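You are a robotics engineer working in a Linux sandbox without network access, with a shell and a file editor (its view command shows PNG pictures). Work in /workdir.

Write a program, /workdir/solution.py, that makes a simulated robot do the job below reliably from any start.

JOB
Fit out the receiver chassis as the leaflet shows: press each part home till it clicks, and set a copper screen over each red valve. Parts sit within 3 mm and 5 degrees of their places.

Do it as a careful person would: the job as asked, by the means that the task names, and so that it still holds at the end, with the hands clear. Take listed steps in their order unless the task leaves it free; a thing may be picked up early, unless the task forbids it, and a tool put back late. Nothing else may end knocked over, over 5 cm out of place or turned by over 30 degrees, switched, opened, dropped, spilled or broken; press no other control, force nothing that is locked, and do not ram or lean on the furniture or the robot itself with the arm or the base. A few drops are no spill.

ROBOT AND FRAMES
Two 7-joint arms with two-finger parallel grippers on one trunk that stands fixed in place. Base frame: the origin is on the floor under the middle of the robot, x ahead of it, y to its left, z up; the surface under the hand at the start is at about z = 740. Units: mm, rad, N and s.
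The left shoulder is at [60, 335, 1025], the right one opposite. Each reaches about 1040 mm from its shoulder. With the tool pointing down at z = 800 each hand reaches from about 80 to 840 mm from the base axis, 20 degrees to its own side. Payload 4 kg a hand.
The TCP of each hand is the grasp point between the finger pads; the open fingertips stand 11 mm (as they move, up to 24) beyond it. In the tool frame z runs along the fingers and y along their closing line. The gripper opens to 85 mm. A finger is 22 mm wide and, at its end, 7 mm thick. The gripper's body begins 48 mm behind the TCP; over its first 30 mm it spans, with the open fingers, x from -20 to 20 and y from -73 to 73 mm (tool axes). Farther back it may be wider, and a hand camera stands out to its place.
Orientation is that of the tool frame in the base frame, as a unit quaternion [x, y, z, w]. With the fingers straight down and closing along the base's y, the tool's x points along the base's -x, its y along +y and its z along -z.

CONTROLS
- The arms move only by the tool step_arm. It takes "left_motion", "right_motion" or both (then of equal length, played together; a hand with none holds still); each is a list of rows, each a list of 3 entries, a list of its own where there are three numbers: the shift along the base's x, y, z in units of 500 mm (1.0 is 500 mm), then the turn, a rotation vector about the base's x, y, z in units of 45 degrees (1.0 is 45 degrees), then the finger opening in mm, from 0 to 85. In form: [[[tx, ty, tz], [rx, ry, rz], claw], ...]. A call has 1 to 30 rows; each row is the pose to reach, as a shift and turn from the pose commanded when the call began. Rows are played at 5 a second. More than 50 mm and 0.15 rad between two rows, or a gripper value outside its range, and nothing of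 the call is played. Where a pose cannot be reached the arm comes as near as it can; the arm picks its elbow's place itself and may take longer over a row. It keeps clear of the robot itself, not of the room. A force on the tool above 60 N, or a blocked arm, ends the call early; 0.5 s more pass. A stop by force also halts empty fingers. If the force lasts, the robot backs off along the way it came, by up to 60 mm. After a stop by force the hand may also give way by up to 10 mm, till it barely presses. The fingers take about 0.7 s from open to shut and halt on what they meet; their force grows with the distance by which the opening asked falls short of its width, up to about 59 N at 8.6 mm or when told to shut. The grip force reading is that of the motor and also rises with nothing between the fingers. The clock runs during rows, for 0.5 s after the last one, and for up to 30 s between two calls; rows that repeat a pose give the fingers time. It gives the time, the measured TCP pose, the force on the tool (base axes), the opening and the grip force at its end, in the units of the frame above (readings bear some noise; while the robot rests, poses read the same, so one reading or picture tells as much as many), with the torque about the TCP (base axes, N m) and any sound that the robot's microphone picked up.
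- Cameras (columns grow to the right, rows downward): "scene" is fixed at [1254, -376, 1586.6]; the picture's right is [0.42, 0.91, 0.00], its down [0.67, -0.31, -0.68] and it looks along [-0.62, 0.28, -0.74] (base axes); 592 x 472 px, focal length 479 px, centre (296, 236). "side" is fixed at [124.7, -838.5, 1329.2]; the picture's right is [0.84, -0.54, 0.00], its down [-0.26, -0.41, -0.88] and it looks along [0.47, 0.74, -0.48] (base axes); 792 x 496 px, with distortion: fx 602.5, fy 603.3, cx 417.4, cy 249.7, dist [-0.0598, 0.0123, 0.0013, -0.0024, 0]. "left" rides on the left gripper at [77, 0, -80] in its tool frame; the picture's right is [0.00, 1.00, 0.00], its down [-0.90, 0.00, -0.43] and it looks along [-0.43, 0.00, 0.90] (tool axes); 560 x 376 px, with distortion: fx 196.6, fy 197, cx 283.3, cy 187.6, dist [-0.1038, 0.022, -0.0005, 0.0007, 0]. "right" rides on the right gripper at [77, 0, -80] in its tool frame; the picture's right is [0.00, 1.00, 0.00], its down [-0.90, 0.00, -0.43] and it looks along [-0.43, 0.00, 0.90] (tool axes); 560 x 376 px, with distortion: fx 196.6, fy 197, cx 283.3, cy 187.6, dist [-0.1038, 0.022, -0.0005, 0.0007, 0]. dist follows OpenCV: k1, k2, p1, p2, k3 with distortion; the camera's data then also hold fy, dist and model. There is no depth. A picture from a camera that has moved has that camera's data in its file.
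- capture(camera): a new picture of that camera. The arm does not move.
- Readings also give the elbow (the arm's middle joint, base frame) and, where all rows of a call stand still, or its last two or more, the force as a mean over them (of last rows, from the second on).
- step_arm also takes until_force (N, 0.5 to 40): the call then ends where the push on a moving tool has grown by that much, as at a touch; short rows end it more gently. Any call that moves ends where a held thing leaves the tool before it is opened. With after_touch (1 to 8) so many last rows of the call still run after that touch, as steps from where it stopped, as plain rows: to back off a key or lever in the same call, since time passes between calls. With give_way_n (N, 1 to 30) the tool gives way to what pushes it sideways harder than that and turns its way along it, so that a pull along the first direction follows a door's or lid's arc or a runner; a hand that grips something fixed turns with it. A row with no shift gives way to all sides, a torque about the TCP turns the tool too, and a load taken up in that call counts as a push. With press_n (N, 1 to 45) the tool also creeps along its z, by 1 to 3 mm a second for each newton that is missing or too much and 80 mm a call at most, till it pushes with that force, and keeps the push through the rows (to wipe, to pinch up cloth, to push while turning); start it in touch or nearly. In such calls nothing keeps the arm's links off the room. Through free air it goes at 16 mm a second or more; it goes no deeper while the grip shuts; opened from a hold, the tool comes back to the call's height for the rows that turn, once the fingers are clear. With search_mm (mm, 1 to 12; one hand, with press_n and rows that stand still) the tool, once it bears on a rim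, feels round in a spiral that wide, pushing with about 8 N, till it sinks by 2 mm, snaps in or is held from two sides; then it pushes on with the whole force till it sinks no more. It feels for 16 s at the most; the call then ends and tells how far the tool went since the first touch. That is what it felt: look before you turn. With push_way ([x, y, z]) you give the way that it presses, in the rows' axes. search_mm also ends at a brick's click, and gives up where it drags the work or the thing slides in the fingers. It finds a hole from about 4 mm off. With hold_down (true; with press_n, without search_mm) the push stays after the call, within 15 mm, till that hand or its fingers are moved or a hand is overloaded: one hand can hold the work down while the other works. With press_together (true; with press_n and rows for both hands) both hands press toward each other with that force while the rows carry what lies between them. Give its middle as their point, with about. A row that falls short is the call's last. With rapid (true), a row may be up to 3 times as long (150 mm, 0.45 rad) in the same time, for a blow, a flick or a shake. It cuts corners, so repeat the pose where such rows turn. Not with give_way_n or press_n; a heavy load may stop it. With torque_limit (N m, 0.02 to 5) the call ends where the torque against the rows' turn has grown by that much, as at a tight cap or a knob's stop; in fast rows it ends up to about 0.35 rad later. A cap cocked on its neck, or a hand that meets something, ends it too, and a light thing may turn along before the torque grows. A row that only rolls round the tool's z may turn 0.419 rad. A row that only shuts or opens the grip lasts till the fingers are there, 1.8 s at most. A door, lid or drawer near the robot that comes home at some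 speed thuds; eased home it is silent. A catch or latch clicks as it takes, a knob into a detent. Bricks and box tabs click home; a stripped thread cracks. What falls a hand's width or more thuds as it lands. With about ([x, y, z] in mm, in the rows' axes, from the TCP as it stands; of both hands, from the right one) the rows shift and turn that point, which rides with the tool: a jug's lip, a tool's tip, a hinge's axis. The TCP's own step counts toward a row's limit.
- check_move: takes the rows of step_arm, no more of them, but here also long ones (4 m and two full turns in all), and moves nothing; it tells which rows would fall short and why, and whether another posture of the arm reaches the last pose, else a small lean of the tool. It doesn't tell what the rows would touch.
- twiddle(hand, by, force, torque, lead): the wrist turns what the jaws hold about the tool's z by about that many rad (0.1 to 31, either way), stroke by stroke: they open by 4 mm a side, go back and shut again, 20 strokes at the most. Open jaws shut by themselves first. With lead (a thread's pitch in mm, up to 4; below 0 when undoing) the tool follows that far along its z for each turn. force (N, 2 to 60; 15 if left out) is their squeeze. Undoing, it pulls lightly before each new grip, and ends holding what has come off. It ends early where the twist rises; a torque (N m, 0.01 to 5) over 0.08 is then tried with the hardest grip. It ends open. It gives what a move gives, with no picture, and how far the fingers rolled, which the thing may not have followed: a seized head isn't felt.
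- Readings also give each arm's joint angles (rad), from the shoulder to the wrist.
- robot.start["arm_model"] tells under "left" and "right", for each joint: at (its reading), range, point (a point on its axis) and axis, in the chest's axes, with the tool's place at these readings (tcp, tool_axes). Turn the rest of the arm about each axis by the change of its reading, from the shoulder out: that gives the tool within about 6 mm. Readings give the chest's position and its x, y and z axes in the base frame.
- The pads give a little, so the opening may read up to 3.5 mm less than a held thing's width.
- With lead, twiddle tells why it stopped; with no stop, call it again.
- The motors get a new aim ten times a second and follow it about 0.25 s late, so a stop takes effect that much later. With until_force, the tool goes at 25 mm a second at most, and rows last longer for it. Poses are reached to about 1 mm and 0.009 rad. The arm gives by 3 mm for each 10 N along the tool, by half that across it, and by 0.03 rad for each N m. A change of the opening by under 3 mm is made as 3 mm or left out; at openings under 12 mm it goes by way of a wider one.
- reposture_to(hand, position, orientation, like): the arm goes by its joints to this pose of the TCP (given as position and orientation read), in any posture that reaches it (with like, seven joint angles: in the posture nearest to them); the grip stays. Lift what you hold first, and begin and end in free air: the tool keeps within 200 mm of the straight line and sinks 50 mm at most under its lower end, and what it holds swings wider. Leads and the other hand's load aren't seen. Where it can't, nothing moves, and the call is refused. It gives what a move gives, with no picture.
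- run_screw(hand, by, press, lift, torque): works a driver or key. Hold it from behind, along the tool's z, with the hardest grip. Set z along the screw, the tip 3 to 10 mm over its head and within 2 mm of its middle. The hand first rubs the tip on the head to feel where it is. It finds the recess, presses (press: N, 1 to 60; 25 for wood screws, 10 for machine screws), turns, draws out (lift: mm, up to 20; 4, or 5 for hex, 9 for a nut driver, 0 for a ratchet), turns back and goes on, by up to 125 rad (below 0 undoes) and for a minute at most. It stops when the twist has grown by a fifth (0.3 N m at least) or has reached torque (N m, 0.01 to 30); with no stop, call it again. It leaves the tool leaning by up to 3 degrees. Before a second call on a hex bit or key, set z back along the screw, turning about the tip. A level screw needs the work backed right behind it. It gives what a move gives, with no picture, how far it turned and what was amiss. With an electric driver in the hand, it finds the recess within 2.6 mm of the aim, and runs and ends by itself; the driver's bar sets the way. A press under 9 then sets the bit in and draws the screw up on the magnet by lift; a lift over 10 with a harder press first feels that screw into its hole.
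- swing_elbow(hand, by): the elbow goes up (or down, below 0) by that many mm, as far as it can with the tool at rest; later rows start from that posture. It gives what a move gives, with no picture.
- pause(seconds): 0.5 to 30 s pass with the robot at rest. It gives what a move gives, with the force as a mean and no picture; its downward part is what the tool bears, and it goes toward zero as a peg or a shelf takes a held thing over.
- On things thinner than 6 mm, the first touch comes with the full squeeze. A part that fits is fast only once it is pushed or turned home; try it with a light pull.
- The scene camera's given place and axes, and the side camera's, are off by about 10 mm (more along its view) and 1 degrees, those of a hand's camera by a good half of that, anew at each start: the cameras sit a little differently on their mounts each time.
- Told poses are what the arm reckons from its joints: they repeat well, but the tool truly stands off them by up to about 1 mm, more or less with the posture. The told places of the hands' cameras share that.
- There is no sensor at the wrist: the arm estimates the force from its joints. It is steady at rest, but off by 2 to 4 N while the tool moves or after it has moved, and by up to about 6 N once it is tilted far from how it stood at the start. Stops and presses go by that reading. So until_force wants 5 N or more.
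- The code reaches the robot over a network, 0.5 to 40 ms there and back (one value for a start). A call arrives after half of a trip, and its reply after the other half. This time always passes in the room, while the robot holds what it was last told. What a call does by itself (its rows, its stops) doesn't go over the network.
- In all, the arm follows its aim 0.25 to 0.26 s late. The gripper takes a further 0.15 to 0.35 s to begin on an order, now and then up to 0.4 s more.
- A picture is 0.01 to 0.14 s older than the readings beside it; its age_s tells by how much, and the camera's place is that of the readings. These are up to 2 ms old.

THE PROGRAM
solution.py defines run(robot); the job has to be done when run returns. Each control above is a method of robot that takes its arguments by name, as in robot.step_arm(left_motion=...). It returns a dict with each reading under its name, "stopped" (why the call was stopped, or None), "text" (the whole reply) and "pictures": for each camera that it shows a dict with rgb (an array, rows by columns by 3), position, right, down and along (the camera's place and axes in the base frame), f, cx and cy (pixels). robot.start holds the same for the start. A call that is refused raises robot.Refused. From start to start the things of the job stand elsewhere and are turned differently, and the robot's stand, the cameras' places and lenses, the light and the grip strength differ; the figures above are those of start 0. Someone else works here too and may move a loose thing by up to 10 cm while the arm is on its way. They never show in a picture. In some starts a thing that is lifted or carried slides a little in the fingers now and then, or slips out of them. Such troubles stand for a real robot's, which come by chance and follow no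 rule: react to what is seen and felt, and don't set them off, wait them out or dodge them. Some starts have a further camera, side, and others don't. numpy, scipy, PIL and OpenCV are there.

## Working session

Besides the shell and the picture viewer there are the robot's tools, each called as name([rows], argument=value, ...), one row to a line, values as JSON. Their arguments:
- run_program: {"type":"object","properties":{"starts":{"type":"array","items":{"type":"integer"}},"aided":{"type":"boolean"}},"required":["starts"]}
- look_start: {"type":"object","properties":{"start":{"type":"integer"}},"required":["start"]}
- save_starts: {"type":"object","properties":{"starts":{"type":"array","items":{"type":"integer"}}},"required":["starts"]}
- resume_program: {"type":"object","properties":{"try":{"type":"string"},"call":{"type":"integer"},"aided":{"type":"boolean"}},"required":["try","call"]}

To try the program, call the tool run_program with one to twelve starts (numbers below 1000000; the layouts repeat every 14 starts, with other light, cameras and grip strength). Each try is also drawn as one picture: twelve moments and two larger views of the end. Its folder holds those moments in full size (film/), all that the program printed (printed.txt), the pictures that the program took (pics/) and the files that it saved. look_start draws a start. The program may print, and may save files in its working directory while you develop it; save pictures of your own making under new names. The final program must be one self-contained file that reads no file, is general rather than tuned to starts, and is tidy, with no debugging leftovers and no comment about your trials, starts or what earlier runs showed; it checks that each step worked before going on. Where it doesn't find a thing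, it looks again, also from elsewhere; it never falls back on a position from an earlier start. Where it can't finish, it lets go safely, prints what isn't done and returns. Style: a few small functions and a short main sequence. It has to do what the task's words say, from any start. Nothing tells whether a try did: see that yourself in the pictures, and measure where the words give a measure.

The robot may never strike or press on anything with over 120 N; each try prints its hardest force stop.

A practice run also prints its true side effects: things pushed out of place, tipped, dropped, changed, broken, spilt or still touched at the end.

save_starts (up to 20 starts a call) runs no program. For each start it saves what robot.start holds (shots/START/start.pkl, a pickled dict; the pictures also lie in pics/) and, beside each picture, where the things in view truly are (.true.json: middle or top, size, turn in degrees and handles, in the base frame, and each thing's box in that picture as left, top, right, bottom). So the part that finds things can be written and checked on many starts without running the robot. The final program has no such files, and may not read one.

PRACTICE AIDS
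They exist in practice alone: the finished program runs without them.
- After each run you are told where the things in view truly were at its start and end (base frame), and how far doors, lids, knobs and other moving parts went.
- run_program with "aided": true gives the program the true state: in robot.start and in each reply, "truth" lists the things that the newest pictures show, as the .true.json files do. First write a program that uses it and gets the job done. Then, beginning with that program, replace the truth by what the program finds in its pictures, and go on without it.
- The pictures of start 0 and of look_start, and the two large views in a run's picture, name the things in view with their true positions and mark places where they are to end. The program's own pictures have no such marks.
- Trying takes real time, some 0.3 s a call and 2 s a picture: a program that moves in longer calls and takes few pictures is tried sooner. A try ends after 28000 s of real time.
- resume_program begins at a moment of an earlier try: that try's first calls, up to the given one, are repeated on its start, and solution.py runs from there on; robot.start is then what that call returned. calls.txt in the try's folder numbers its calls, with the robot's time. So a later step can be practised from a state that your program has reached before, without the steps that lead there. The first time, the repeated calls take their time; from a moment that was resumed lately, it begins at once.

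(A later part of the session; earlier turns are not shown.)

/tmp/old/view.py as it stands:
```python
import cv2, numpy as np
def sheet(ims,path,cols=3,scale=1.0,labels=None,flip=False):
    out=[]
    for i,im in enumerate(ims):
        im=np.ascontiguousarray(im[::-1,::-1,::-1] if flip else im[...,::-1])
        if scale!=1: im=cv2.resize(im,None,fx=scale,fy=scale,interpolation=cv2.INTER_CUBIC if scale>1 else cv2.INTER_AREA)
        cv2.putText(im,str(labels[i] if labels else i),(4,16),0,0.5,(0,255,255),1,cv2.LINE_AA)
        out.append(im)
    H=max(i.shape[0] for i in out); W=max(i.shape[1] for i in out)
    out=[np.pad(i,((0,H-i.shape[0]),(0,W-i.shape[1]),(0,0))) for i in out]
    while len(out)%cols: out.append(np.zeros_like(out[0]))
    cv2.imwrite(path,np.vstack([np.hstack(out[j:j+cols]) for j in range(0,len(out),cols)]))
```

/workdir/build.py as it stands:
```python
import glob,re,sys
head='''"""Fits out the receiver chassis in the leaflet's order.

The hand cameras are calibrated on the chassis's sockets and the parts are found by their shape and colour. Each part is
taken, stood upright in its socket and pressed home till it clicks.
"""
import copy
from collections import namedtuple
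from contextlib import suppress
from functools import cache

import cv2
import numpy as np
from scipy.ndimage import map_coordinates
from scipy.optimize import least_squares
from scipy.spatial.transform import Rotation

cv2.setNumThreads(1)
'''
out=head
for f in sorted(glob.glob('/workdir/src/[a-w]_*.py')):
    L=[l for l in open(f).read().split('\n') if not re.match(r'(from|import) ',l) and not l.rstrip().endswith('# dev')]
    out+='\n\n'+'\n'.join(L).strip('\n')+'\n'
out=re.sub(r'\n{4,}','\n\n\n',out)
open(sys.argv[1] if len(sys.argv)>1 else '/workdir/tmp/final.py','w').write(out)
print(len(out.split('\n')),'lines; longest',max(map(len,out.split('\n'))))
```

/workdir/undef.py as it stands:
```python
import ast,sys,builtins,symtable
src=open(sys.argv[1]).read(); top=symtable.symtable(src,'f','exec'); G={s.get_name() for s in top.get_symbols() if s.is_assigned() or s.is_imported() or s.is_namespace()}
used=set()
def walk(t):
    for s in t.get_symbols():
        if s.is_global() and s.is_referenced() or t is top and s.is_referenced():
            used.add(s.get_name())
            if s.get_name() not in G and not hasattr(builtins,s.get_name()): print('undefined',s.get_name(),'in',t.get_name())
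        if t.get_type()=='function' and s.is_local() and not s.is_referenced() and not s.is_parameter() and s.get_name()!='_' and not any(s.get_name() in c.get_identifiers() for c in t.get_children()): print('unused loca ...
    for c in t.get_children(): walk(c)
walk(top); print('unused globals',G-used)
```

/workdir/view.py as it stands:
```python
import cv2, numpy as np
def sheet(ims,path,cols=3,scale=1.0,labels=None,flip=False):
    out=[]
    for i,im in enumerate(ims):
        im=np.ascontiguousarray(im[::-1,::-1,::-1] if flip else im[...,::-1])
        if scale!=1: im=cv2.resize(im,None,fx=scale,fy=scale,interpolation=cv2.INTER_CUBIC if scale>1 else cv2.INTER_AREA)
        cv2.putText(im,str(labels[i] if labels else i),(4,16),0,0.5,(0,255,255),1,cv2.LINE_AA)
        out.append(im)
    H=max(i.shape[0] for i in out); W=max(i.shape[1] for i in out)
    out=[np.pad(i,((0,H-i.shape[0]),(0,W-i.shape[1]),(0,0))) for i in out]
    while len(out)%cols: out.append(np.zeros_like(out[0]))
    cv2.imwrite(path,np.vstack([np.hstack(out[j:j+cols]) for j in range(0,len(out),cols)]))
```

```bash
cd /workdir; cat src/k_act.py
```

```text
from j_look import *
from contextlib import suppress
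from x_dev import only, spoil, drop

# ------------------------------------------------------------------ handling


def hover(arm, scene, part, tool, lift, balls):
    """Brings the hand above a tool pose."""
    joints, cost = postures(arm.hand, tool[None], lift)
    choices = easiest([raised(tool, lift)], joints, cost + 0.4 * np.abs(joints - arm.joints).max(-1))
    if not travel(arm, choices, balls, scene.obstacles(part, arm.hand)):
        raise Mishap('the hand did not get there')


def rise(arm, height):
    """Straight up, slowly at first; it goes on where a part slips out."""
    top = raised(arm.aim, height)
    if not (arm.move(raised(arm.aim, 14), step=4) and arm.move(top, step=15)) and 'left the tool' in arm.stopped:
        arm.move(top, step=10, until_force=10)


def bear(arm, tool, push, tare):
    """Bears down, giving way to side loads, till this force is reached or the part clicks or yields too far."""
    inward, deepest = level(heading(shoulder(arm.hand) - tool[:3, 3])), 8.
    for _ in range(16):
        force, miss = arm.force - tare, tool[:3, 3] - arm.pose[:3, 3]
        if force[2] > 20:
            deepest = min(deepest, max(miss[2], -1) + 2.5)
        if arm.clicked or force[2] > push - 1 or miss[2] > deepest:
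            break
        aside = (0.5 * (force - np.clip(force, -1.5, 1.5)) + 0.4 * miss) * [1, 1, 0]
        arm.move(pose(aside + min(5, 1 + 0.55 * (push - force[2])) * (0.25 * inward - UP)) @ arm.aim, step=3)
        note('    bear', push, 'CLICK' if arm.clicked else '', arm.pose[:3, 3] - tool[:3, 3], arm.force - tare, arm.aim[:3, 3] - tool[:3, 3], np.degrees(Rotation.from_matrix(arm.pose[:3, :3] @ tool[:3, :3].T).as_rotvec()))  # dev
    return arm.pose[2, 3] - tool[2, 3]


def ease(arm, tool):
    """Takes the load off the hand where it is."""
    arm.move(pose(arm.pose[:3, 3], tool[:3, :3]), step=6)
    note('    bear', 0, 'CLICK' if arm.clicked else '', arm.pose[:3, 3] - tool[:3, 3], arm.force, arm.aim[:3, 3] - tool[:3, 3], np.degrees(Rotation.from_matrix(arm.pose[:3, :3] @ tool[:3, :3].T).as_rotvec()))  # dev


def touch_down(arm, tool, clear):
    """Down toward a tool pose, slowly over the last stretch, till the hand meets something; gives the idle force reading."""
    tare = arm.force
    if arm.move(raised(tool, clear), step=10, until_force=8):
        tare = arm.force
        arm.move(raised(tool, -4), step=2.5, until_force=6)
    note('  down', 'CLICK' if arm.clicked else '', arm.pose[:3, 3] - tool[:3, 3], arm.force - tare, tare, arm.width)  # dev
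    return tare


def holding(arm, move):
    return arm.loaded and move.width - 3 < arm.width < move.width + 2.5


def roomiest(tool, balls, prisms):
    """The tool pose, shifted along the closing line where a finger would be in a tight spot, and the room that it has."""
    shifts = grid([0], np.linspace(-4, 4, 9), [0])
    room = clearance(tool @ pose(shifts), balls, prisms, 1.5)
    best = (room - 0.3 * norm(shifts)).argmax()
    return tool @ pose(shifts[best]), room[best]


def reach_in(arm, tool, slack):
    """Lowers the open fingers round a part, giving way where they brush something; False if they do not get there."""
    aim = tool
    for _ in range(4):
        arrived = arm.move(aim, step=4, until_force=7)
        _, aside, short = miss = point(inv(aim), arm.pose[:3, 3])
        if arrived or norm(miss) < slack:
            return True
        note('  blocked', miss, arm.force)  # dev
        aim = aim @ pose([0, aside + 2 * np.sign(aside), 0])
        if abs(aside) < 1.5 or norm(aim[:3, 3] - tool[:3, 3]) > 15:
            break
        arm.move(aim @ pose((short - 2) * UP), step=4)
    arm.move(backed(aim), step=10)
    return False


def grip(arm, scene, move, slack):
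    """Goes to the part, looks at it closely, takes it and lifts it; the fingers may be held off their aim by the slack."""
    part, opening = move.part, move.width + 2 * FINGER_GAP
    balls, prisms = gripper_balls(opening), scene.obstacles(part)
    arm.move(claw=opening)
    hover(arm, scene, None, move.start @ move.grasp, hover_height(part.kind, move.start, prisms), balls)
    views = [see(arm)]
    if not arm.move(backed(move.start @ move.grasp), step=10, until_force=12):
        raise Mishap('something is in the way')
    part.pose = look_closely(scene, part, move.start, views + [see(arm)])
    tool, room = roomiest(part.pose @ move.grasp, balls, prisms)
    if room < min(clearance(move.start @ move.grasp, balls, prisms) - 2.5, 0):
        raise Mishap('no room for the fingers')
    arm.move(backed(tool))
    if not reach_in(arm, tool, slack):
        scene.snags.append(tool)
        raise Mishap('the fingers met something')
    arm.move(claw=max(move.width - 13, 0), rest=4)
    note('  width', arm.width, arm.pose[:3, 3] - tool[:3, 3], arm.force)  # dev
    if not holding(arm, move):
        if not arm.loaded:
            scene.parts.remove(part)
            scene.blanks.append(part)
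        arm.move(claw=max(opening, arm.width + 4), rest=4)
        raise Mishap('the fingers did not close on the part')
    arm.carrying = True
    arm.move(raised(arm.aim, 14), step=4)


def skim(arm, scene, part, choices, balls):
    """Carries a part low over the table and away from its edge, to above one of the choices; gives that one, or None."""
    inward = scene.chassis[:3, 0] * np.clip(170 - scene.inland(arm.pose[:3, 3]), 0, 150)
    for tool, joints in choices:
        route = low_route(arm.hand, arm.joints, polish(arm.hand, raised(tool, 35), joints), inward, balls, scene.obstacles(part, arm.hand))
        if route:
            now, first, last = forward(arm.hand, np.array([arm.joints, route[0], route[-1]]))[:, 2, 3]
            note('  skim', len(route) - 1, first - now, last - tool[2, 3])  # dev
            if first < now + 2 or arm.move(raised(arm.aim, first - now), step=15):
                drop(arm, part, route)  # dev
                if follow(arm, route, raised(tool, last - tool[2, 3])):
                    return tool
            if arm.stopped:
                raise Mishap('the part slipped or met something')
    return None


def carry(arm, scene, move, goal):
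    """Takes the held part to above the goal, turned as suits the arm best; gives the goal so turned."""
    part, kind = move.part, move.part.kind
    prisms = scene.obstacles(part, arm.hand)
    lift, tools = hover_height(kind, goal, prisms), rolls(kind, goal) @ move.grasp
    joints, cost = postures(arm.hand, tools, lift)
    cost = way_costs(arm.hand, kind, goal, move.grasp[None], move.width, prisms).T + cost - cost.min(1, keepdims=True, initial=99)
    choices = easiest(tools, joints, cost + 0.4 * np.abs(joints - arm.joints).max(-1))
    if not (holding(arm, move) and choices):
        raise Mishap('the way to its goal is barred' if holding(arm, move) else 'the part slipped')
    balls = np.r_[gripper_balls(move.width), kind.balls(inv(move.grasp))]
    tool = skim(arm, scene, part, choices, balls)
    if tool is None:
        note('  HIGH ROUTE')  # dev
        tool = choices[0][0]
        rise(arm, hover_height(kind, arm.pose @ inv(move.grasp), prisms))
        hover(arm, scene, part, tool, lift, balls)
    if not holding(arm, move):
        raise Mishap('the part slipped')
    return tool @ inv(move.grasp)


def release(arm, scene, part):
    arm.carrying = False
    arm.move(claw=min(max(arm.width + 2 * FINGER_GAP, arm.claw), 85) if arm.loaded else None, rest=4)
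    rise(arm, hover_height(part.kind, part.pose, scene.obstacles(part)))


def lay_down(arm, scene, move, goal):
    """Carries the held part to a resting pose, lowers it until it rests there, and lets go."""
    goal = carry(arm, scene, move, goal)
    tool = goal @ move.grasp
    touch_down(arm, tool, 15)
    ease(arm, tool)
    move.part.pose = goal
    release(arm, scene, move.part)


def feel_for_socket(arm, tool):
    """Feels round on the rim; gives the tool pose over the socket, or None with the hand back on the rim."""
    ease(arm, tool)
    rim = arm.pose[2, 3]
    if arm.move(rest=4, press_n=12, search_mm=5, push_way=[0, 0, -1]):
        arm.move(raised(arm.aim, -12), step=2.5, until_force=4)  # it takes a stop to make the commanded pose the measured one
    found = 'it sank' in str(arm.stopped) or arm.pose[2, 3] < rim - 2.5
    note('  search', 'CLICK' if arm.clicked else '', arm.pose[:3, 3] - tool[:3, 3], arm.force, arm.stopped[:160] if arm.stopped else None)  # dev
    if found or arm.clicked:
        return pose(np.r_[arm.pose[:2, 3], tool[2, 3]], tool[:3, :3])
    height = arm.pose[2, 3] - tool[2, 3]
    arm.move(raised(tool, height + 2), step=3)
    return None


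def insert(arm, tool, place):
    """Lowers the held part into or over its socket and presses it home; False if it does not go in."""
    entry, screen, arm.clicked = place.rim - place.seat, place.kind is SCREEN, False
    tare = touch_down(arm, tool, (RED.length if screen else entry) + 10)
    touched = arm.pose[2, 3] - tool[2, 3]
    if not arm.loaded or touched > entry + 20:
        return False
    height = bear(arm, tool, 12, tare)
    inside = height < max(entry - 3, touched - 2.5)
    for attempt in range(2):
        if not (inside or arm.clicked):
            found = feel_for_socket(arm, tool)
            tool, inside = tool if found is None else found, found is not None
        if not arm.loaded:
            return False
        height = bear(arm, tool, 8 if screen else 42, tare)
        if arm.clicked or height < 3 or attempt:
            break
        inside = False
    ease(arm, tool)
    return arm.clicked or inside or height < 3


def reach_over(arm, scene, part, grasps, opening, cost):
    """Brings the hand above a part in its socket, in the grasp and roll that suit best; gives that tool pose."""
    tools = rolls(part.kind, part.pose) @ grasps[:, None]
    cost = cost(tools) + angle_between(tools[..., :3, 1], arm.pose[:3, 1]) / 3
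    cost += way_costs(arm.hand, part.kind, part.pose, grasps, opening - 2 * FINGER_GAP, scene.obstacles(part, arm.hand))
    if cost.min() == np.inf:
        raise Mishap('no room for the fingers at the socket')
    tool = tools[np.unravel_index(cost.argmin(), cost.shape)]
    arm.move(claw=opening, rest=3)
    hover(arm, scene, None, tool, hover_height(part.kind, part.pose, scene.obstacles(part)), gripper_balls(opening))
    return tool


def slant(tools):
    return angle_between(tools[..., :3, 2], -UP)


def press_top(arm, scene, part):
    """Presses on a part that stands in its socket, with the closed fingertips."""
    slants = np.radians([0, 15, -15, 30, -30])
    grasps = pose(part.kind.length * UP, turn_y(np.pi - slants)) @ pose(np.outer(np.sign(slants), [-9, 0, 0]) - fingertip(0) * UP)
    tool = reach_over(arm, scene, part, grasps, 0., lambda tools: 5 * slant(tools))
    bear(arm, tool, 49, touch_down(arm, tool, 14))
    ease(arm, tool)
    rise(arm, hover_height(part.kind, part.pose, scene.obstacles(part)))


def straighten(arm, scene, part, lean):
    """Stands a leaning valve upright by closing the fingers on it along its lean."""
    grasps, weakness, width = side_grasps(part.kind)
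    tool = reach_over(arm, scene, part, grasps, min(width + 2 * (FINGER_GAP + norm(lean) * part.kind.length), 70),
                      lambda tools: weakness[:, None] + 2 * slant(tools) + 12 * (1 - np.abs(tools[..., :3, 1] @ unit(lean))))
    if arm.move(tool, step=5, until_force=7):
        tare, arm.clicked = arm.force, False
        arm.move(claw=width - 13, rest=4)
        bear(arm, tool, 15, tare)
        ease(arm, tool)
        note('  straighten', arm.width, arm.pose[:3, 3] - tool[:3, 3], arm.force, tool[:3, 1] @ unit(lean), 'CLICK' if arm.clicked else '')  # dev
    release(arm, scene, part)


def true_up(arm, scene, part, views):
    """Looks at a fitted part from three more sides, and straightens it if it is a valve that leans."""
    for _ in range(3):
        lean = seat_lean(scene, part, views + view_spot(arm, scene, part.middle))
        if part.fit < 0.25 or norm(lean) < 0.055:
            return
        with suppress(Mishap):
            straighten(arm, scene, part, lean)
        views = [see(arm)]


def inspect(arm, scene, part):
    """Checks that the chassis has not shifted and that a part stands upright in its socket."""
    views = [see(arm)]
    if scene.shifted_chassis(views) is not None:
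        follow_chassis(arm, scene)
    if norm(seat_lean(scene, part, views)) > 0.05 or part.fit < 0.35:
        true_up(arm, scene, part, views)
    if part.fit < 0.25:
        raise Misfit('the part is not seen at its place')


def install(arm, scene, move, place):
    """Carries the held part to its place, seats it there and checks it."""
    part = move.part
    goal = carry(arm, scene, move, move.goal)
    above = arm.aim
    if not insert(arm, goal @ move.grasp, place):
        rise(arm, above[2, 3] - arm.aim[2, 3])
        raise Misfit('the part did not go in')
    spoil(arm, part, goal)  # dev
    part.pose = goal
    release(arm, scene, part)
    for _ in range(2):
        if not arm.clicked and part.kind is not SCREEN:
            press_top(arm, scene, part)
    if not arm.clicked and part.kind is not SCREEN:
        raise Misfit('the part did not click')
    part.place = place
    inspect(arm, scene, part)


def let_go(arm, scene, move):
    """Frees the hand after a mishap; what it still holds is set down first."""
    part = move.part
    for goal in (resting_poses([arm.hand], scene, part, arm.pose[:3, 3]) + [move.start]) if holding(arm, move) else []:
        with suppress(Mishap):
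            return lay_down(arm, scene, move, goal)
    if arm.carrying:
        arm.carrying, part.pose = False, arm.pose @ inv(move.grasp)
        scene.lost[part.kind] = part.middle
    if arm.loaded:
        arm.move(raised(arm.pose, TABLE - arm.pose[2, 3]), step=5, until_force=6)
        arm.move(claw=min(arm.width + 2 * FINGER_GAP, 85), rest=4)
    rise(arm, max(TABLE + 130 - arm.pose[2, 3], 15))


def perform(arms, scene, move, place):
    """Carries out one move, which ends in the place if one is given; then finds the part again unless it is seated."""
    arm, part = use(arms, scene, move.hand), move.part
    try:
        grip(arm, scene, move, (2.5 if place else 5) + scene.setbacks / 2)
        if place:
            return install(arm, scene, move, place)
        lay_down(arm, scene, move, move.goal)
        scene.detours += 1
    except Mishap as mishap:
        note('  MISHAP', mishap)  # dev
        print(f'{part.kind.name}: {mishap}')
        scene.setbacks, part.place = scene.setbacks + 1, None
        let_go(arm, scene, move)
        if isinstance(mishap, Misfit):
            follow_chassis(arm, scene)
    find_again(arms, scene, part)


def advance(arms, scene, place):
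    """Makes the next move toward filling a place."""
    hands, goal = working_hands(arms), scene.seat(place)
    if scene.setbacks < 3 or not any(part.kind is place.kind for part in scene.loose()):
        look_everywhere(arms, scene, place.kind)
    parts = scene.occupants(place)[:1] or [part for part in scene.loose() if part.kind is place.kind]
    move = next_move(hands, scene, parts, goal if parts[0].kind is place.kind else None) if parts else None
    if move:
        note(move.part.kind.name, move.hand, 'fit' if move.goal is goal else 'detour', move.part.middle, 'axis', move.start[:3, 2] * 10, 'angle', np.degrees(np.arccos(-move.grasp[2, 2])) * np.sign(move.grasp[2, 0] + 1e-6), move.grasp[:3, 3], move.cost)  # dev
        return perform(arms, scene, move, place if move.goal is goal else None)
    note('NO MOVE', place.kind.name, [part.middle for part in parts])  # dev
    scene.setbacks, scene.snags = scene.setbacks + (1 if scene.snags else 4), []
    for part in parts:
        find_again(arms, scene, part)


def fill(arms, scene, place):
    """Gets a part of the right kind into a place; a screen only once its valve is in."""
    scene.setbacks, scene.detours, scene.snags = 0, 0, []
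    ready = all(scene.fitted(other) for other in PLACES[:PLACES.index(place)] if other.at == place.at)
    ready = ready and only(PLACES.index(place))  # dev
    while ready and scene.setbacks < 12 and not scene.fitted(place):
        try:
            advance(arms, scene, place)
        except Mishap as mishap:
            note('  MISHAP outside', mishap)  # dev
            print(f'{place.kind.name}: {mishap}')
            scene.setbacks += 2


def review(arms, scene):
    """Checks once more that the valves without a screen stand upright."""
    for part in scene.parts:
        if part.place and part.kind in (GOLD, CLEAR):
            with suppress(Mishap):
                true_up(nearest_arm(arms, scene, part.middle), scene, part, [])


def run(robot):
    arms = {hand: Arm(robot, hand) for hand in SIDE}
    try:
        scene = explore(robot, arms)
    except Mishap as mishap:
        return print(f'Nothing was fitted: {mishap}.')
    for place in PLACES + PLACES:
        fill(arms, scene, place)
    review(arms, scene)
    for arm in arms.values():
        park(arm, scene.uncharted())
    undone = [place.kind.name for place in PLACES if not scene.fitted(place)]
    print('Not fitted: ' + ', '.join(undone) + '.' if undone else 'All parts are fitted.')
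    note('done', undone)  # dev
```

```bash
cd /workdir; export OMP_NUM_THREADS=1 OPENBLAS_NUM_THREADS=1; python build.py solution.py && python undef.py solution.py | grep -v "unused local"; cp solution.py tmp/cand3.py; rm -rf tmp/src_v11; cp -r src tmp/src_v11; diff tmp/cand2.py solution.py; grep -n -E "note\(|x_dev|truth|open\(|# dev" solution.py; python -c "import solution; print('ok')"
```

```text
2010 lines; longest 142
unused globals {'run'}
664c664
<     'glass':  [-0.19, 0.33, -0.14, 0.05, 0.06, 0.20, -0.78, 0.13, -0.20],
---
>     'glass':  [-0.21, 0.35, 0.01, 0.055, 0.06, 0.27, -0.78, -0.05, -0.10],
1815c1815,1818
<     found = not arm.move(rest=4, press_n=12, search_mm=5, push_way=[0, 0, -1]) and 'it sank' in arm.stopped
---
>     rim = arm.pose[2, 3]
>     if arm.move(rest=4, press_n=12, search_mm=5, push_way=[0, 0, -1]):
>         arm.move(raised(arm.aim, -12), step=2.5, until_force=4)  # it takes a stop to make the commanded pose the measured one
>     found = 'it sank' in str(arm.stopped) or arm.pose[2, 3] < rim - 2.5
ok
```

run_program(starts=[217,218,219,220,221])

```text
start 217: the program ran to its end; ended at 1328 s after 777 calls; force stops 0; side effects: none; picture: runs/034_start217/film.png
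truly, at the start (base frame, mm): copper screen middle [830.0, 189.0, 761.0], turned 98.0 degrees; copper screen middle [920.0, -329.0, 777.0], turned -74.0 degrees; green coil middle [705.0, 472.0, 755.0], turned 79.0 degrees; blue coil middle [459.0, 403.0, 755.0], turned 80.0 degrees; red valve middle [557.0, 173.0, 763.0], turned -22.0 degrees; red valve middle [627.0, 200.0, 790.0], turned -90.0 degrees; gold valve middle [797.0, -230.0, 755.0], turned -179.0 degrees; clear valve middle [588.0, 278.0, 764.0], turned 0.0 degrees; clear valve middle [476.0, -175.0, 755.0], turned 74.0 degrees; square filter can middle [627.0, 275.0, 782.0], turned -90.0 degrees; square filter can middle [627.0, -375.0, 782.0], turned -90.0 degrees; smoothing capacitor middle [478.0, -66.0, 755.0], turned 180.0 degrees; smoothing capacitor middle [440.0, -290.0, 755.0], turned -65.0 degrees; large knob middle [443.0, 291.0, 751.0], turned 24.0 degrees; small knob middle [436.0, 193.0, 751.0], turned -28.0 degrees; small knob middle [661.0, -551.0, 751.0], turned -155.0 degrees
truly, at the end (base frame, mm): copper screen middle [641.0, -80.0, 821.0], turned 59.0 degrees; copper screen middle [642.0, 40.0, 821.0], turned 0.0 degrees; green coil middle [642.0, 100.0, 818.0], turned 106.0 degrees; blue coil middle [575.0, 100.0, 818.0], turned 135.0 degrees; red valve middle [642.0, -80.0, 826.0], turned 165.0 degrees; red valve middle [642.0, 40.0, 826.0], turned -135.0 degrees; gold valve middle [642.0, -200.0, 823.0], turned -91.0 degrees; clear valve middle [707.0, -20.0, 830.0], turned -166.0 degrees; clear valve middle [707.0, -200.0, 830.0], turned -90.0 degrees; square filter can middle [642.0, -20.0, 818.0], turned -90.0 degrees; square filter can middle [642.0, -140.0,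 818.0], turned -90.0 degrees; smoothing capacitor middle [707.0, -140.0, 815.0], turned 180.0 degrees; smoothing capacitor middle [707.0, -80.0, 815.0], turned 120.0 degrees; large knob middle [575.0, 28.0, 798.0], turned -8.0 degrees; small knob middle [575.0, -40.0, 798.0], turned -74.0 degrees; small knob middle [575.0, -96.0, 798.0], turned -142.0 degrees
All parts are fitted.

start 218: the program ran to its end; ended at 1387 s after 811 calls; force stops 0; side effects: none; picture: runs/034_start218/film.png
truly, at the start (base frame, mm): copper screen middle [457.0, 247.0, 777.0], turned -87.0 degrees; copper screen middle [820.0, -307.0, 761.0], turned 91.0 degrees; green coil middle [767.0, 393.0, 763.0], turned -138.0 degrees; blue coil middle [646.0, 550.0, 755.0], turned 46.0 degrees; red valve middle [501.0, 378.0, 764.0], turned -27.0 degrees; red valve middle [622.0, 317.0, 790.0], turned -93.0 degrees; gold valve middle [492.0, -334.0, 763.0], turned -39.0 degrees; clear valve middle [496.0, 190.0, 755.0], turned -114.0 degrees; clear valve middle [490.0, -202.0, 763.0], turned -49.0 degrees; square filter can middle [626.0, 392.0, 782.0], turned -93.0 degrees; square filter can middle [627.0, -275.0, 782.0], turned -90.0 degrees; smoothing capacitor middle [698.0, -460.0, 755.0], turned 72.0 degrees; smoothing capacitor middle [464.0, -67.0, 755.0], turned -125.0 degrees; large knob middle [554.0, 405.0, 759.0], turned -165.0 degrees; small knob middle [497.0, 575.0, 751.0], turned -54.0 degrees; small knob middle [516.0, -459.0, 751.0], turned 0.0 degrees
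truly, at the end (base frame, mm): copper screen middle [642.0, 139.0, 821.0], turned -60.0 degrees; copper screen middle [642.0, 19.0, 821.0], turned -34.0 degrees; green coil middle [642.0, 200.0, 818.0], turned 26.0 degrees; blue coil middle [575.0, 200.0, 818.0], turned 105.0 degrees; red valve middle [642.0, 20.0, 826.0], turned -111.0 degrees; red valve middle [642.0, 140.0, 826.0], turned -125.0 degrees; gold valve middle [642.0, -101.0, 823.0], turned 142.0 degrees; clear valve middle [707.0, -100.0, 830.0], turned 165.0 degrees; clear valve middle [707.0, 80.0, 830.0], turned -51.0 degrees; square filter can middle [642.0, -40.0, 818.0], turned -180.0 degrees; square filter can middle [642.0, 80.0, 818.0], turned -180.0 degrees; smoothing capacitor middle [707.0, -40.0, 815.0], turned -174.0 degrees; smoothing capacitor middle [707.0, 20.0, 815.0], turned -148.0 degrees; large knob middle [575.0, 128.0, 798.0], turned -166.0 degrees; small knob middle [575.0, 60.0, 798.0], turned -53.0 degrees; small knob middle [575.0, 4.0, 798.0], turned 14.0 degrees
green coil: the part slipped or met something
All parts are fitted.

start 219: the program ran to its end; ended at 1612 s after 957 calls; force stops 0; side effects: none; picture: runs/034_start219/film.png
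truly, at the start (base frame, mm): copper screen middle [468.0, 452.0, 777.0], turned 16.0 degrees; copper screen middle [579.0, -531.0, 777.0], turned 98.0 degrees; green coil middle [478.0, 115.0, 755.0], turned -30.0 degrees; blue coil middle [569.0, 260.0, 763.0], turned 56.0 degrees; red valve middle [642.0, 461.0, 755.0], turned -171.0 degrees; red valve middle [639.0, 201.0, 790.0], turned -90.0 degrees; gold valve middle [684.0, -548.0, 755.0], turned 148.0 degrees; clear valve middle [711.0, 223.0, 764.0], turned -158.0 degrees; clear valve middle [770.0, -358.0, 763.0], turned 163.0 degrees; square filter can middle [639.0, 276.0, 782.0], turned -90.0 degrees; square filter can middle [630.0, -367.0, 782.0], turned -93.0 degrees; smoothing capacitor middle [451.0, -202.0, 755.0], turned -138.0 degrees; smoothing capacitor middle [501.0, -541.0, 755.0], turned -5.0 degrees; large knob middle [449.0, 23.0, 751.0], turned 72.0 degrees; small knob middle [491.0, 216.0, 759.0], turned -50.0 degrees; small knob middle [867.0, -469.0, 751.0], turned 77.0 degrees
truly, at the end (base frame, mm): copper screen middle [642.0, 39.0, 821.0], turned 17.0 degrees; copper screen middle [642.0, -81.0, 821.0], turned 159.0 degrees; green coil middle [642.0, 100.0, 818.0], turned -135.0 degrees; blue coil middle [575.0, 100.0, 818.0], turned -154.0 degrees; red valve middle [642.0, -80.0, 826.0], turned 165.0 degrees; red valve middle [642.0, 40.0, 826.0], turned -89.0 degrees; gold valve middle [642.0, -200.0, 823.0], turned -90.0 degrees; clear valve middle [707.0, -200.0, 830.0], turned -156.0 degrees; clear valve middle [707.0, -20.0, 830.0], turned -120.0 degrees; square filter can middle [642.0, -140.0, 818.0], turned -90.0 degrees; square filter can middle [642.0, -20.0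, 818.0], turned -90.0 degrees; smoothing capacitor middle [707.0, -80.0, 815.0], turned 169.0 degrees; smoothing capacitor middle [707.0, -140.0, 815.0], turned 169.0 degrees; large knob middle [575.0, 28.0, 798.0], turned 67.0 degrees; small knob middle [575.0, -40.0, 798.0], turned -97.0 degrees; small knob middle [575.0, -96.0, 798.0], turned 151.0 degrees
clear valve: the part did not click
All parts are fitted.

start 220: the program ran to its end; ended at 1382 s after 796 calls; force stops 0; side effects: none; picture: runs/034_start220/film.png
truly, at the start (base frame, mm): copper screen middle [650.0, 536.0, 777.0], turned 160.0 degrees; copper screen middle [839.0, -198.0, 761.0], turned 95.0 degrees; green coil middle [527.0, 309.0, 763.0], turned 140.0 degrees; blue coil middle [446.0, 403.0, 755.0], turned 179.0 degrees; red valve middle [426.0, 309.0, 755.0], turned 119.0 degrees; red valve middle [627.0, 300.0, 790.0], turned -90.0 degrees; gold valve middle [587.0, -169.0, 763.0], turned 0.0 degrees; clear valve middle [544.0, 552.0, 755.0], turned 146.0 degrees; clear valve middle [533.0, -461.0, 755.0], turned -26.0 degrees; square filter can middle [627.0, 375.0, 782.0], turned -90.0 degrees; square filter can middle [627.0, -275.0, 782.0], turned -90.0 degrees; smoothing capacitor middle [720.0, -409.0, 759.0], turned -145.0 degrees; smoothing capacitor middle [777.0, -377.0, 762.0], turned 0.0 degrees; large knob middle [785.0, 462.0, 756.0], turned -67.0 degrees; small knob middle [483.0, 203.0, 751.0], turned -58.0 degrees; small knob middle [461.0, 0.0, 751.0], turned -3.0 degrees
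truly, at the end (base frame, mm): copper screen middle [643.0, 140.0, 821.0], turned 98.0 degrees; copper screen middle [642.0, 20.0, 821.0], turned -86.0 degrees; green coil middle [642.0, 200.0, 818.0], turned 99.0 degrees; blue coil middle [575.0, 200.0, 818.0], turned -140.0 degrees; red valve middle [642.0, 20.0, 826.0], turned -77.0 degrees; red valve middle [642.0, 140.0, 826.0], turned -72.0 degrees; gold valve middle [642.0, -100.0, 823.0], turned -165.0 degrees; clear valve middle [707.0, -100.0, 830.0], turned 90.0 degrees; clear valve middle [707.0, 80.0, 830.0], turned -93.0 degrees; square filter can middle [642.0, -40.0, 818.0], turned -90.0 degrees; square filter can middle [642.0, 80.0, 818.0], turned -90.0 degrees; smoothing capacitor middle [707.0, 20.0, 815.0], turned -54.0 degrees; smoothing capacitor middle [707.0, -40.0, 815.0], turned -91.0 degrees; large knob middle [575.0, 128.0, 798.0], turned -143.0 degrees; small knob middle [575.0, 60.0, 798.0], turned -74.0 degrees; small knob middle [575.0, 4.0, 798.0], turned -3.0 degrees
capacitor: the part slipped or met something
capacitor: the part is not where it was
All parts are fitted.

start 221: the program ran to its end; ended at 1427 s after 860 calls; force stops 0; side effects: none; picture: runs/034_start221/film.png
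truly, at the start (base frame, mm): copper screen middle [698.0, 326.0, 785.0], turned -52.0 degrees; copper screen middle [817.0, -112.0, 777.0], turned -30.0 degrees; green coil middle [799.0, 157.0, 755.0], turned -101.0 degrees; blue coil middle [792.0, 508.0, 755.0], turned 2.0 degrees; red valve middle [765.0, 384.0, 763.0], turned 97.0 degrees; red valve middle [627.0, 300.0, 790.0], turned -90.0 degrees; gold valve middle [493.0, -143.0, 758.0], turned -178.0 degrees; clear valve middle [605.0, 536.0, 755.0], turned -168.0 degrees; clear valve middle [807.0, -199.0, 758.0], turned 0.0 degrees; square filter can middle [627.0, 375.0, 782.0], turned -90.0 degrees; square filter can middle [627.0, -275.0, 782.0], turned -90.0 degrees; smoothing capacitor middle [482.0, -202.0, 763.0], turned 63.0 degrees; smoothing capacitor middle [583.0, -272.0, 763.0], turned -23.0 degrees; large knob middle [497.0, 551.0, 751.0], turned 102.0 degrees; small knob middle [493.0, 212.0, 751.0], turned 122.0 degrees; small knob middle [464.0, -80.0, 751.0], turned -153.0 degrees
truly, at the end (base frame, mm): copper screen middle [641.0, 140.0, 821.0], turned -6.0 degrees; copper screen middle [642.0, 19.0, 821.0], turned 3.0 degrees; green coil middle [642.0, 200.0, 818.0], turned 82.0 degrees; blue coil middle [575.0, 200.0, 818.0], turned -91.0 degrees; red valve middle [642.0, 20.0, 826.0], turned -166.0 degrees; red valve middle [642.0, 140.0, 826.0], turned -105.0 degrees; gold valve middle [642.0, -100.0, 823.0], turned -155.0 degrees; clear valve middle [707.0, -100.0, 830.0], turned -167.0 degrees; clear valve middle [707.0, 80.0, 830.0], turned 8.0 degrees; square filter can middle [642.0, -40.0, 818.0], turned 0.0 degrees; square filter can middle [642.0, 80.0, 818.0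], turned 0.0 degrees; smoothing capacitor middle [707.0, 20.0, 815.0], turned 157.0 degrees; smoothing capacitor middle [707.0, -40.0, 815.0], turned -78.0 degrees; large knob middle [575.0, 128.0, 798.0], turned 59.0 degrees; small knob middle [575.0, 60.0, 798.0], turned 91.0 degrees; small knob middle [575.0, 4.0, 798.0], turned -139.0 degrees
capacitor: the part did not go in
clear valve: the part is not where it was
All parts are fitted.
```

```bash
cd /workdir; cmp solution.py tmp/cand3.py && echo same; ls runs | tail -6; export OMP_NUM_THREADS=1 OPENBLAS_NUM_THREADS=1; cat fin2.py; python fin2.py '034_*'; ls -la tmp/a.png tmp/b.png
```

```text
same
033_start215
034_start217
034_start218
034_start219
034_start220
034_start221
import sys,glob,cv2,numpy as np
from view import sheet
ims=[];lab=[]
for d in sorted(glob.glob('runs/'+sys.argv[1])):
    F=sorted(glob.glob(d+'/pics/*.png'),key=lambda f:int(f.split('/')[-1].split('_')[0]))
    for f in (F[-9],F[-8],F[-5]):
        im=cv2.imread(f)[...,::-1]; ims.append(cv2.resize(im[20:320,70:490],(588,420),interpolation=cv2.INTER_CUBIC)); lab.append(d[-3:]+' '+f.split('/')[-1][:-4])
sheet(ims[:9],'tmp/a.png',3,labels=lab[:9]); sheet(ims[9:],'tmp/b.png',3,labels=lab[9:])
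-rw-r--r-- 1 agent agent 3052097 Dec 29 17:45 tmp/a.png
-rw-r--r-- 1 agent agent 2036226 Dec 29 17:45 tmp/b.png
```

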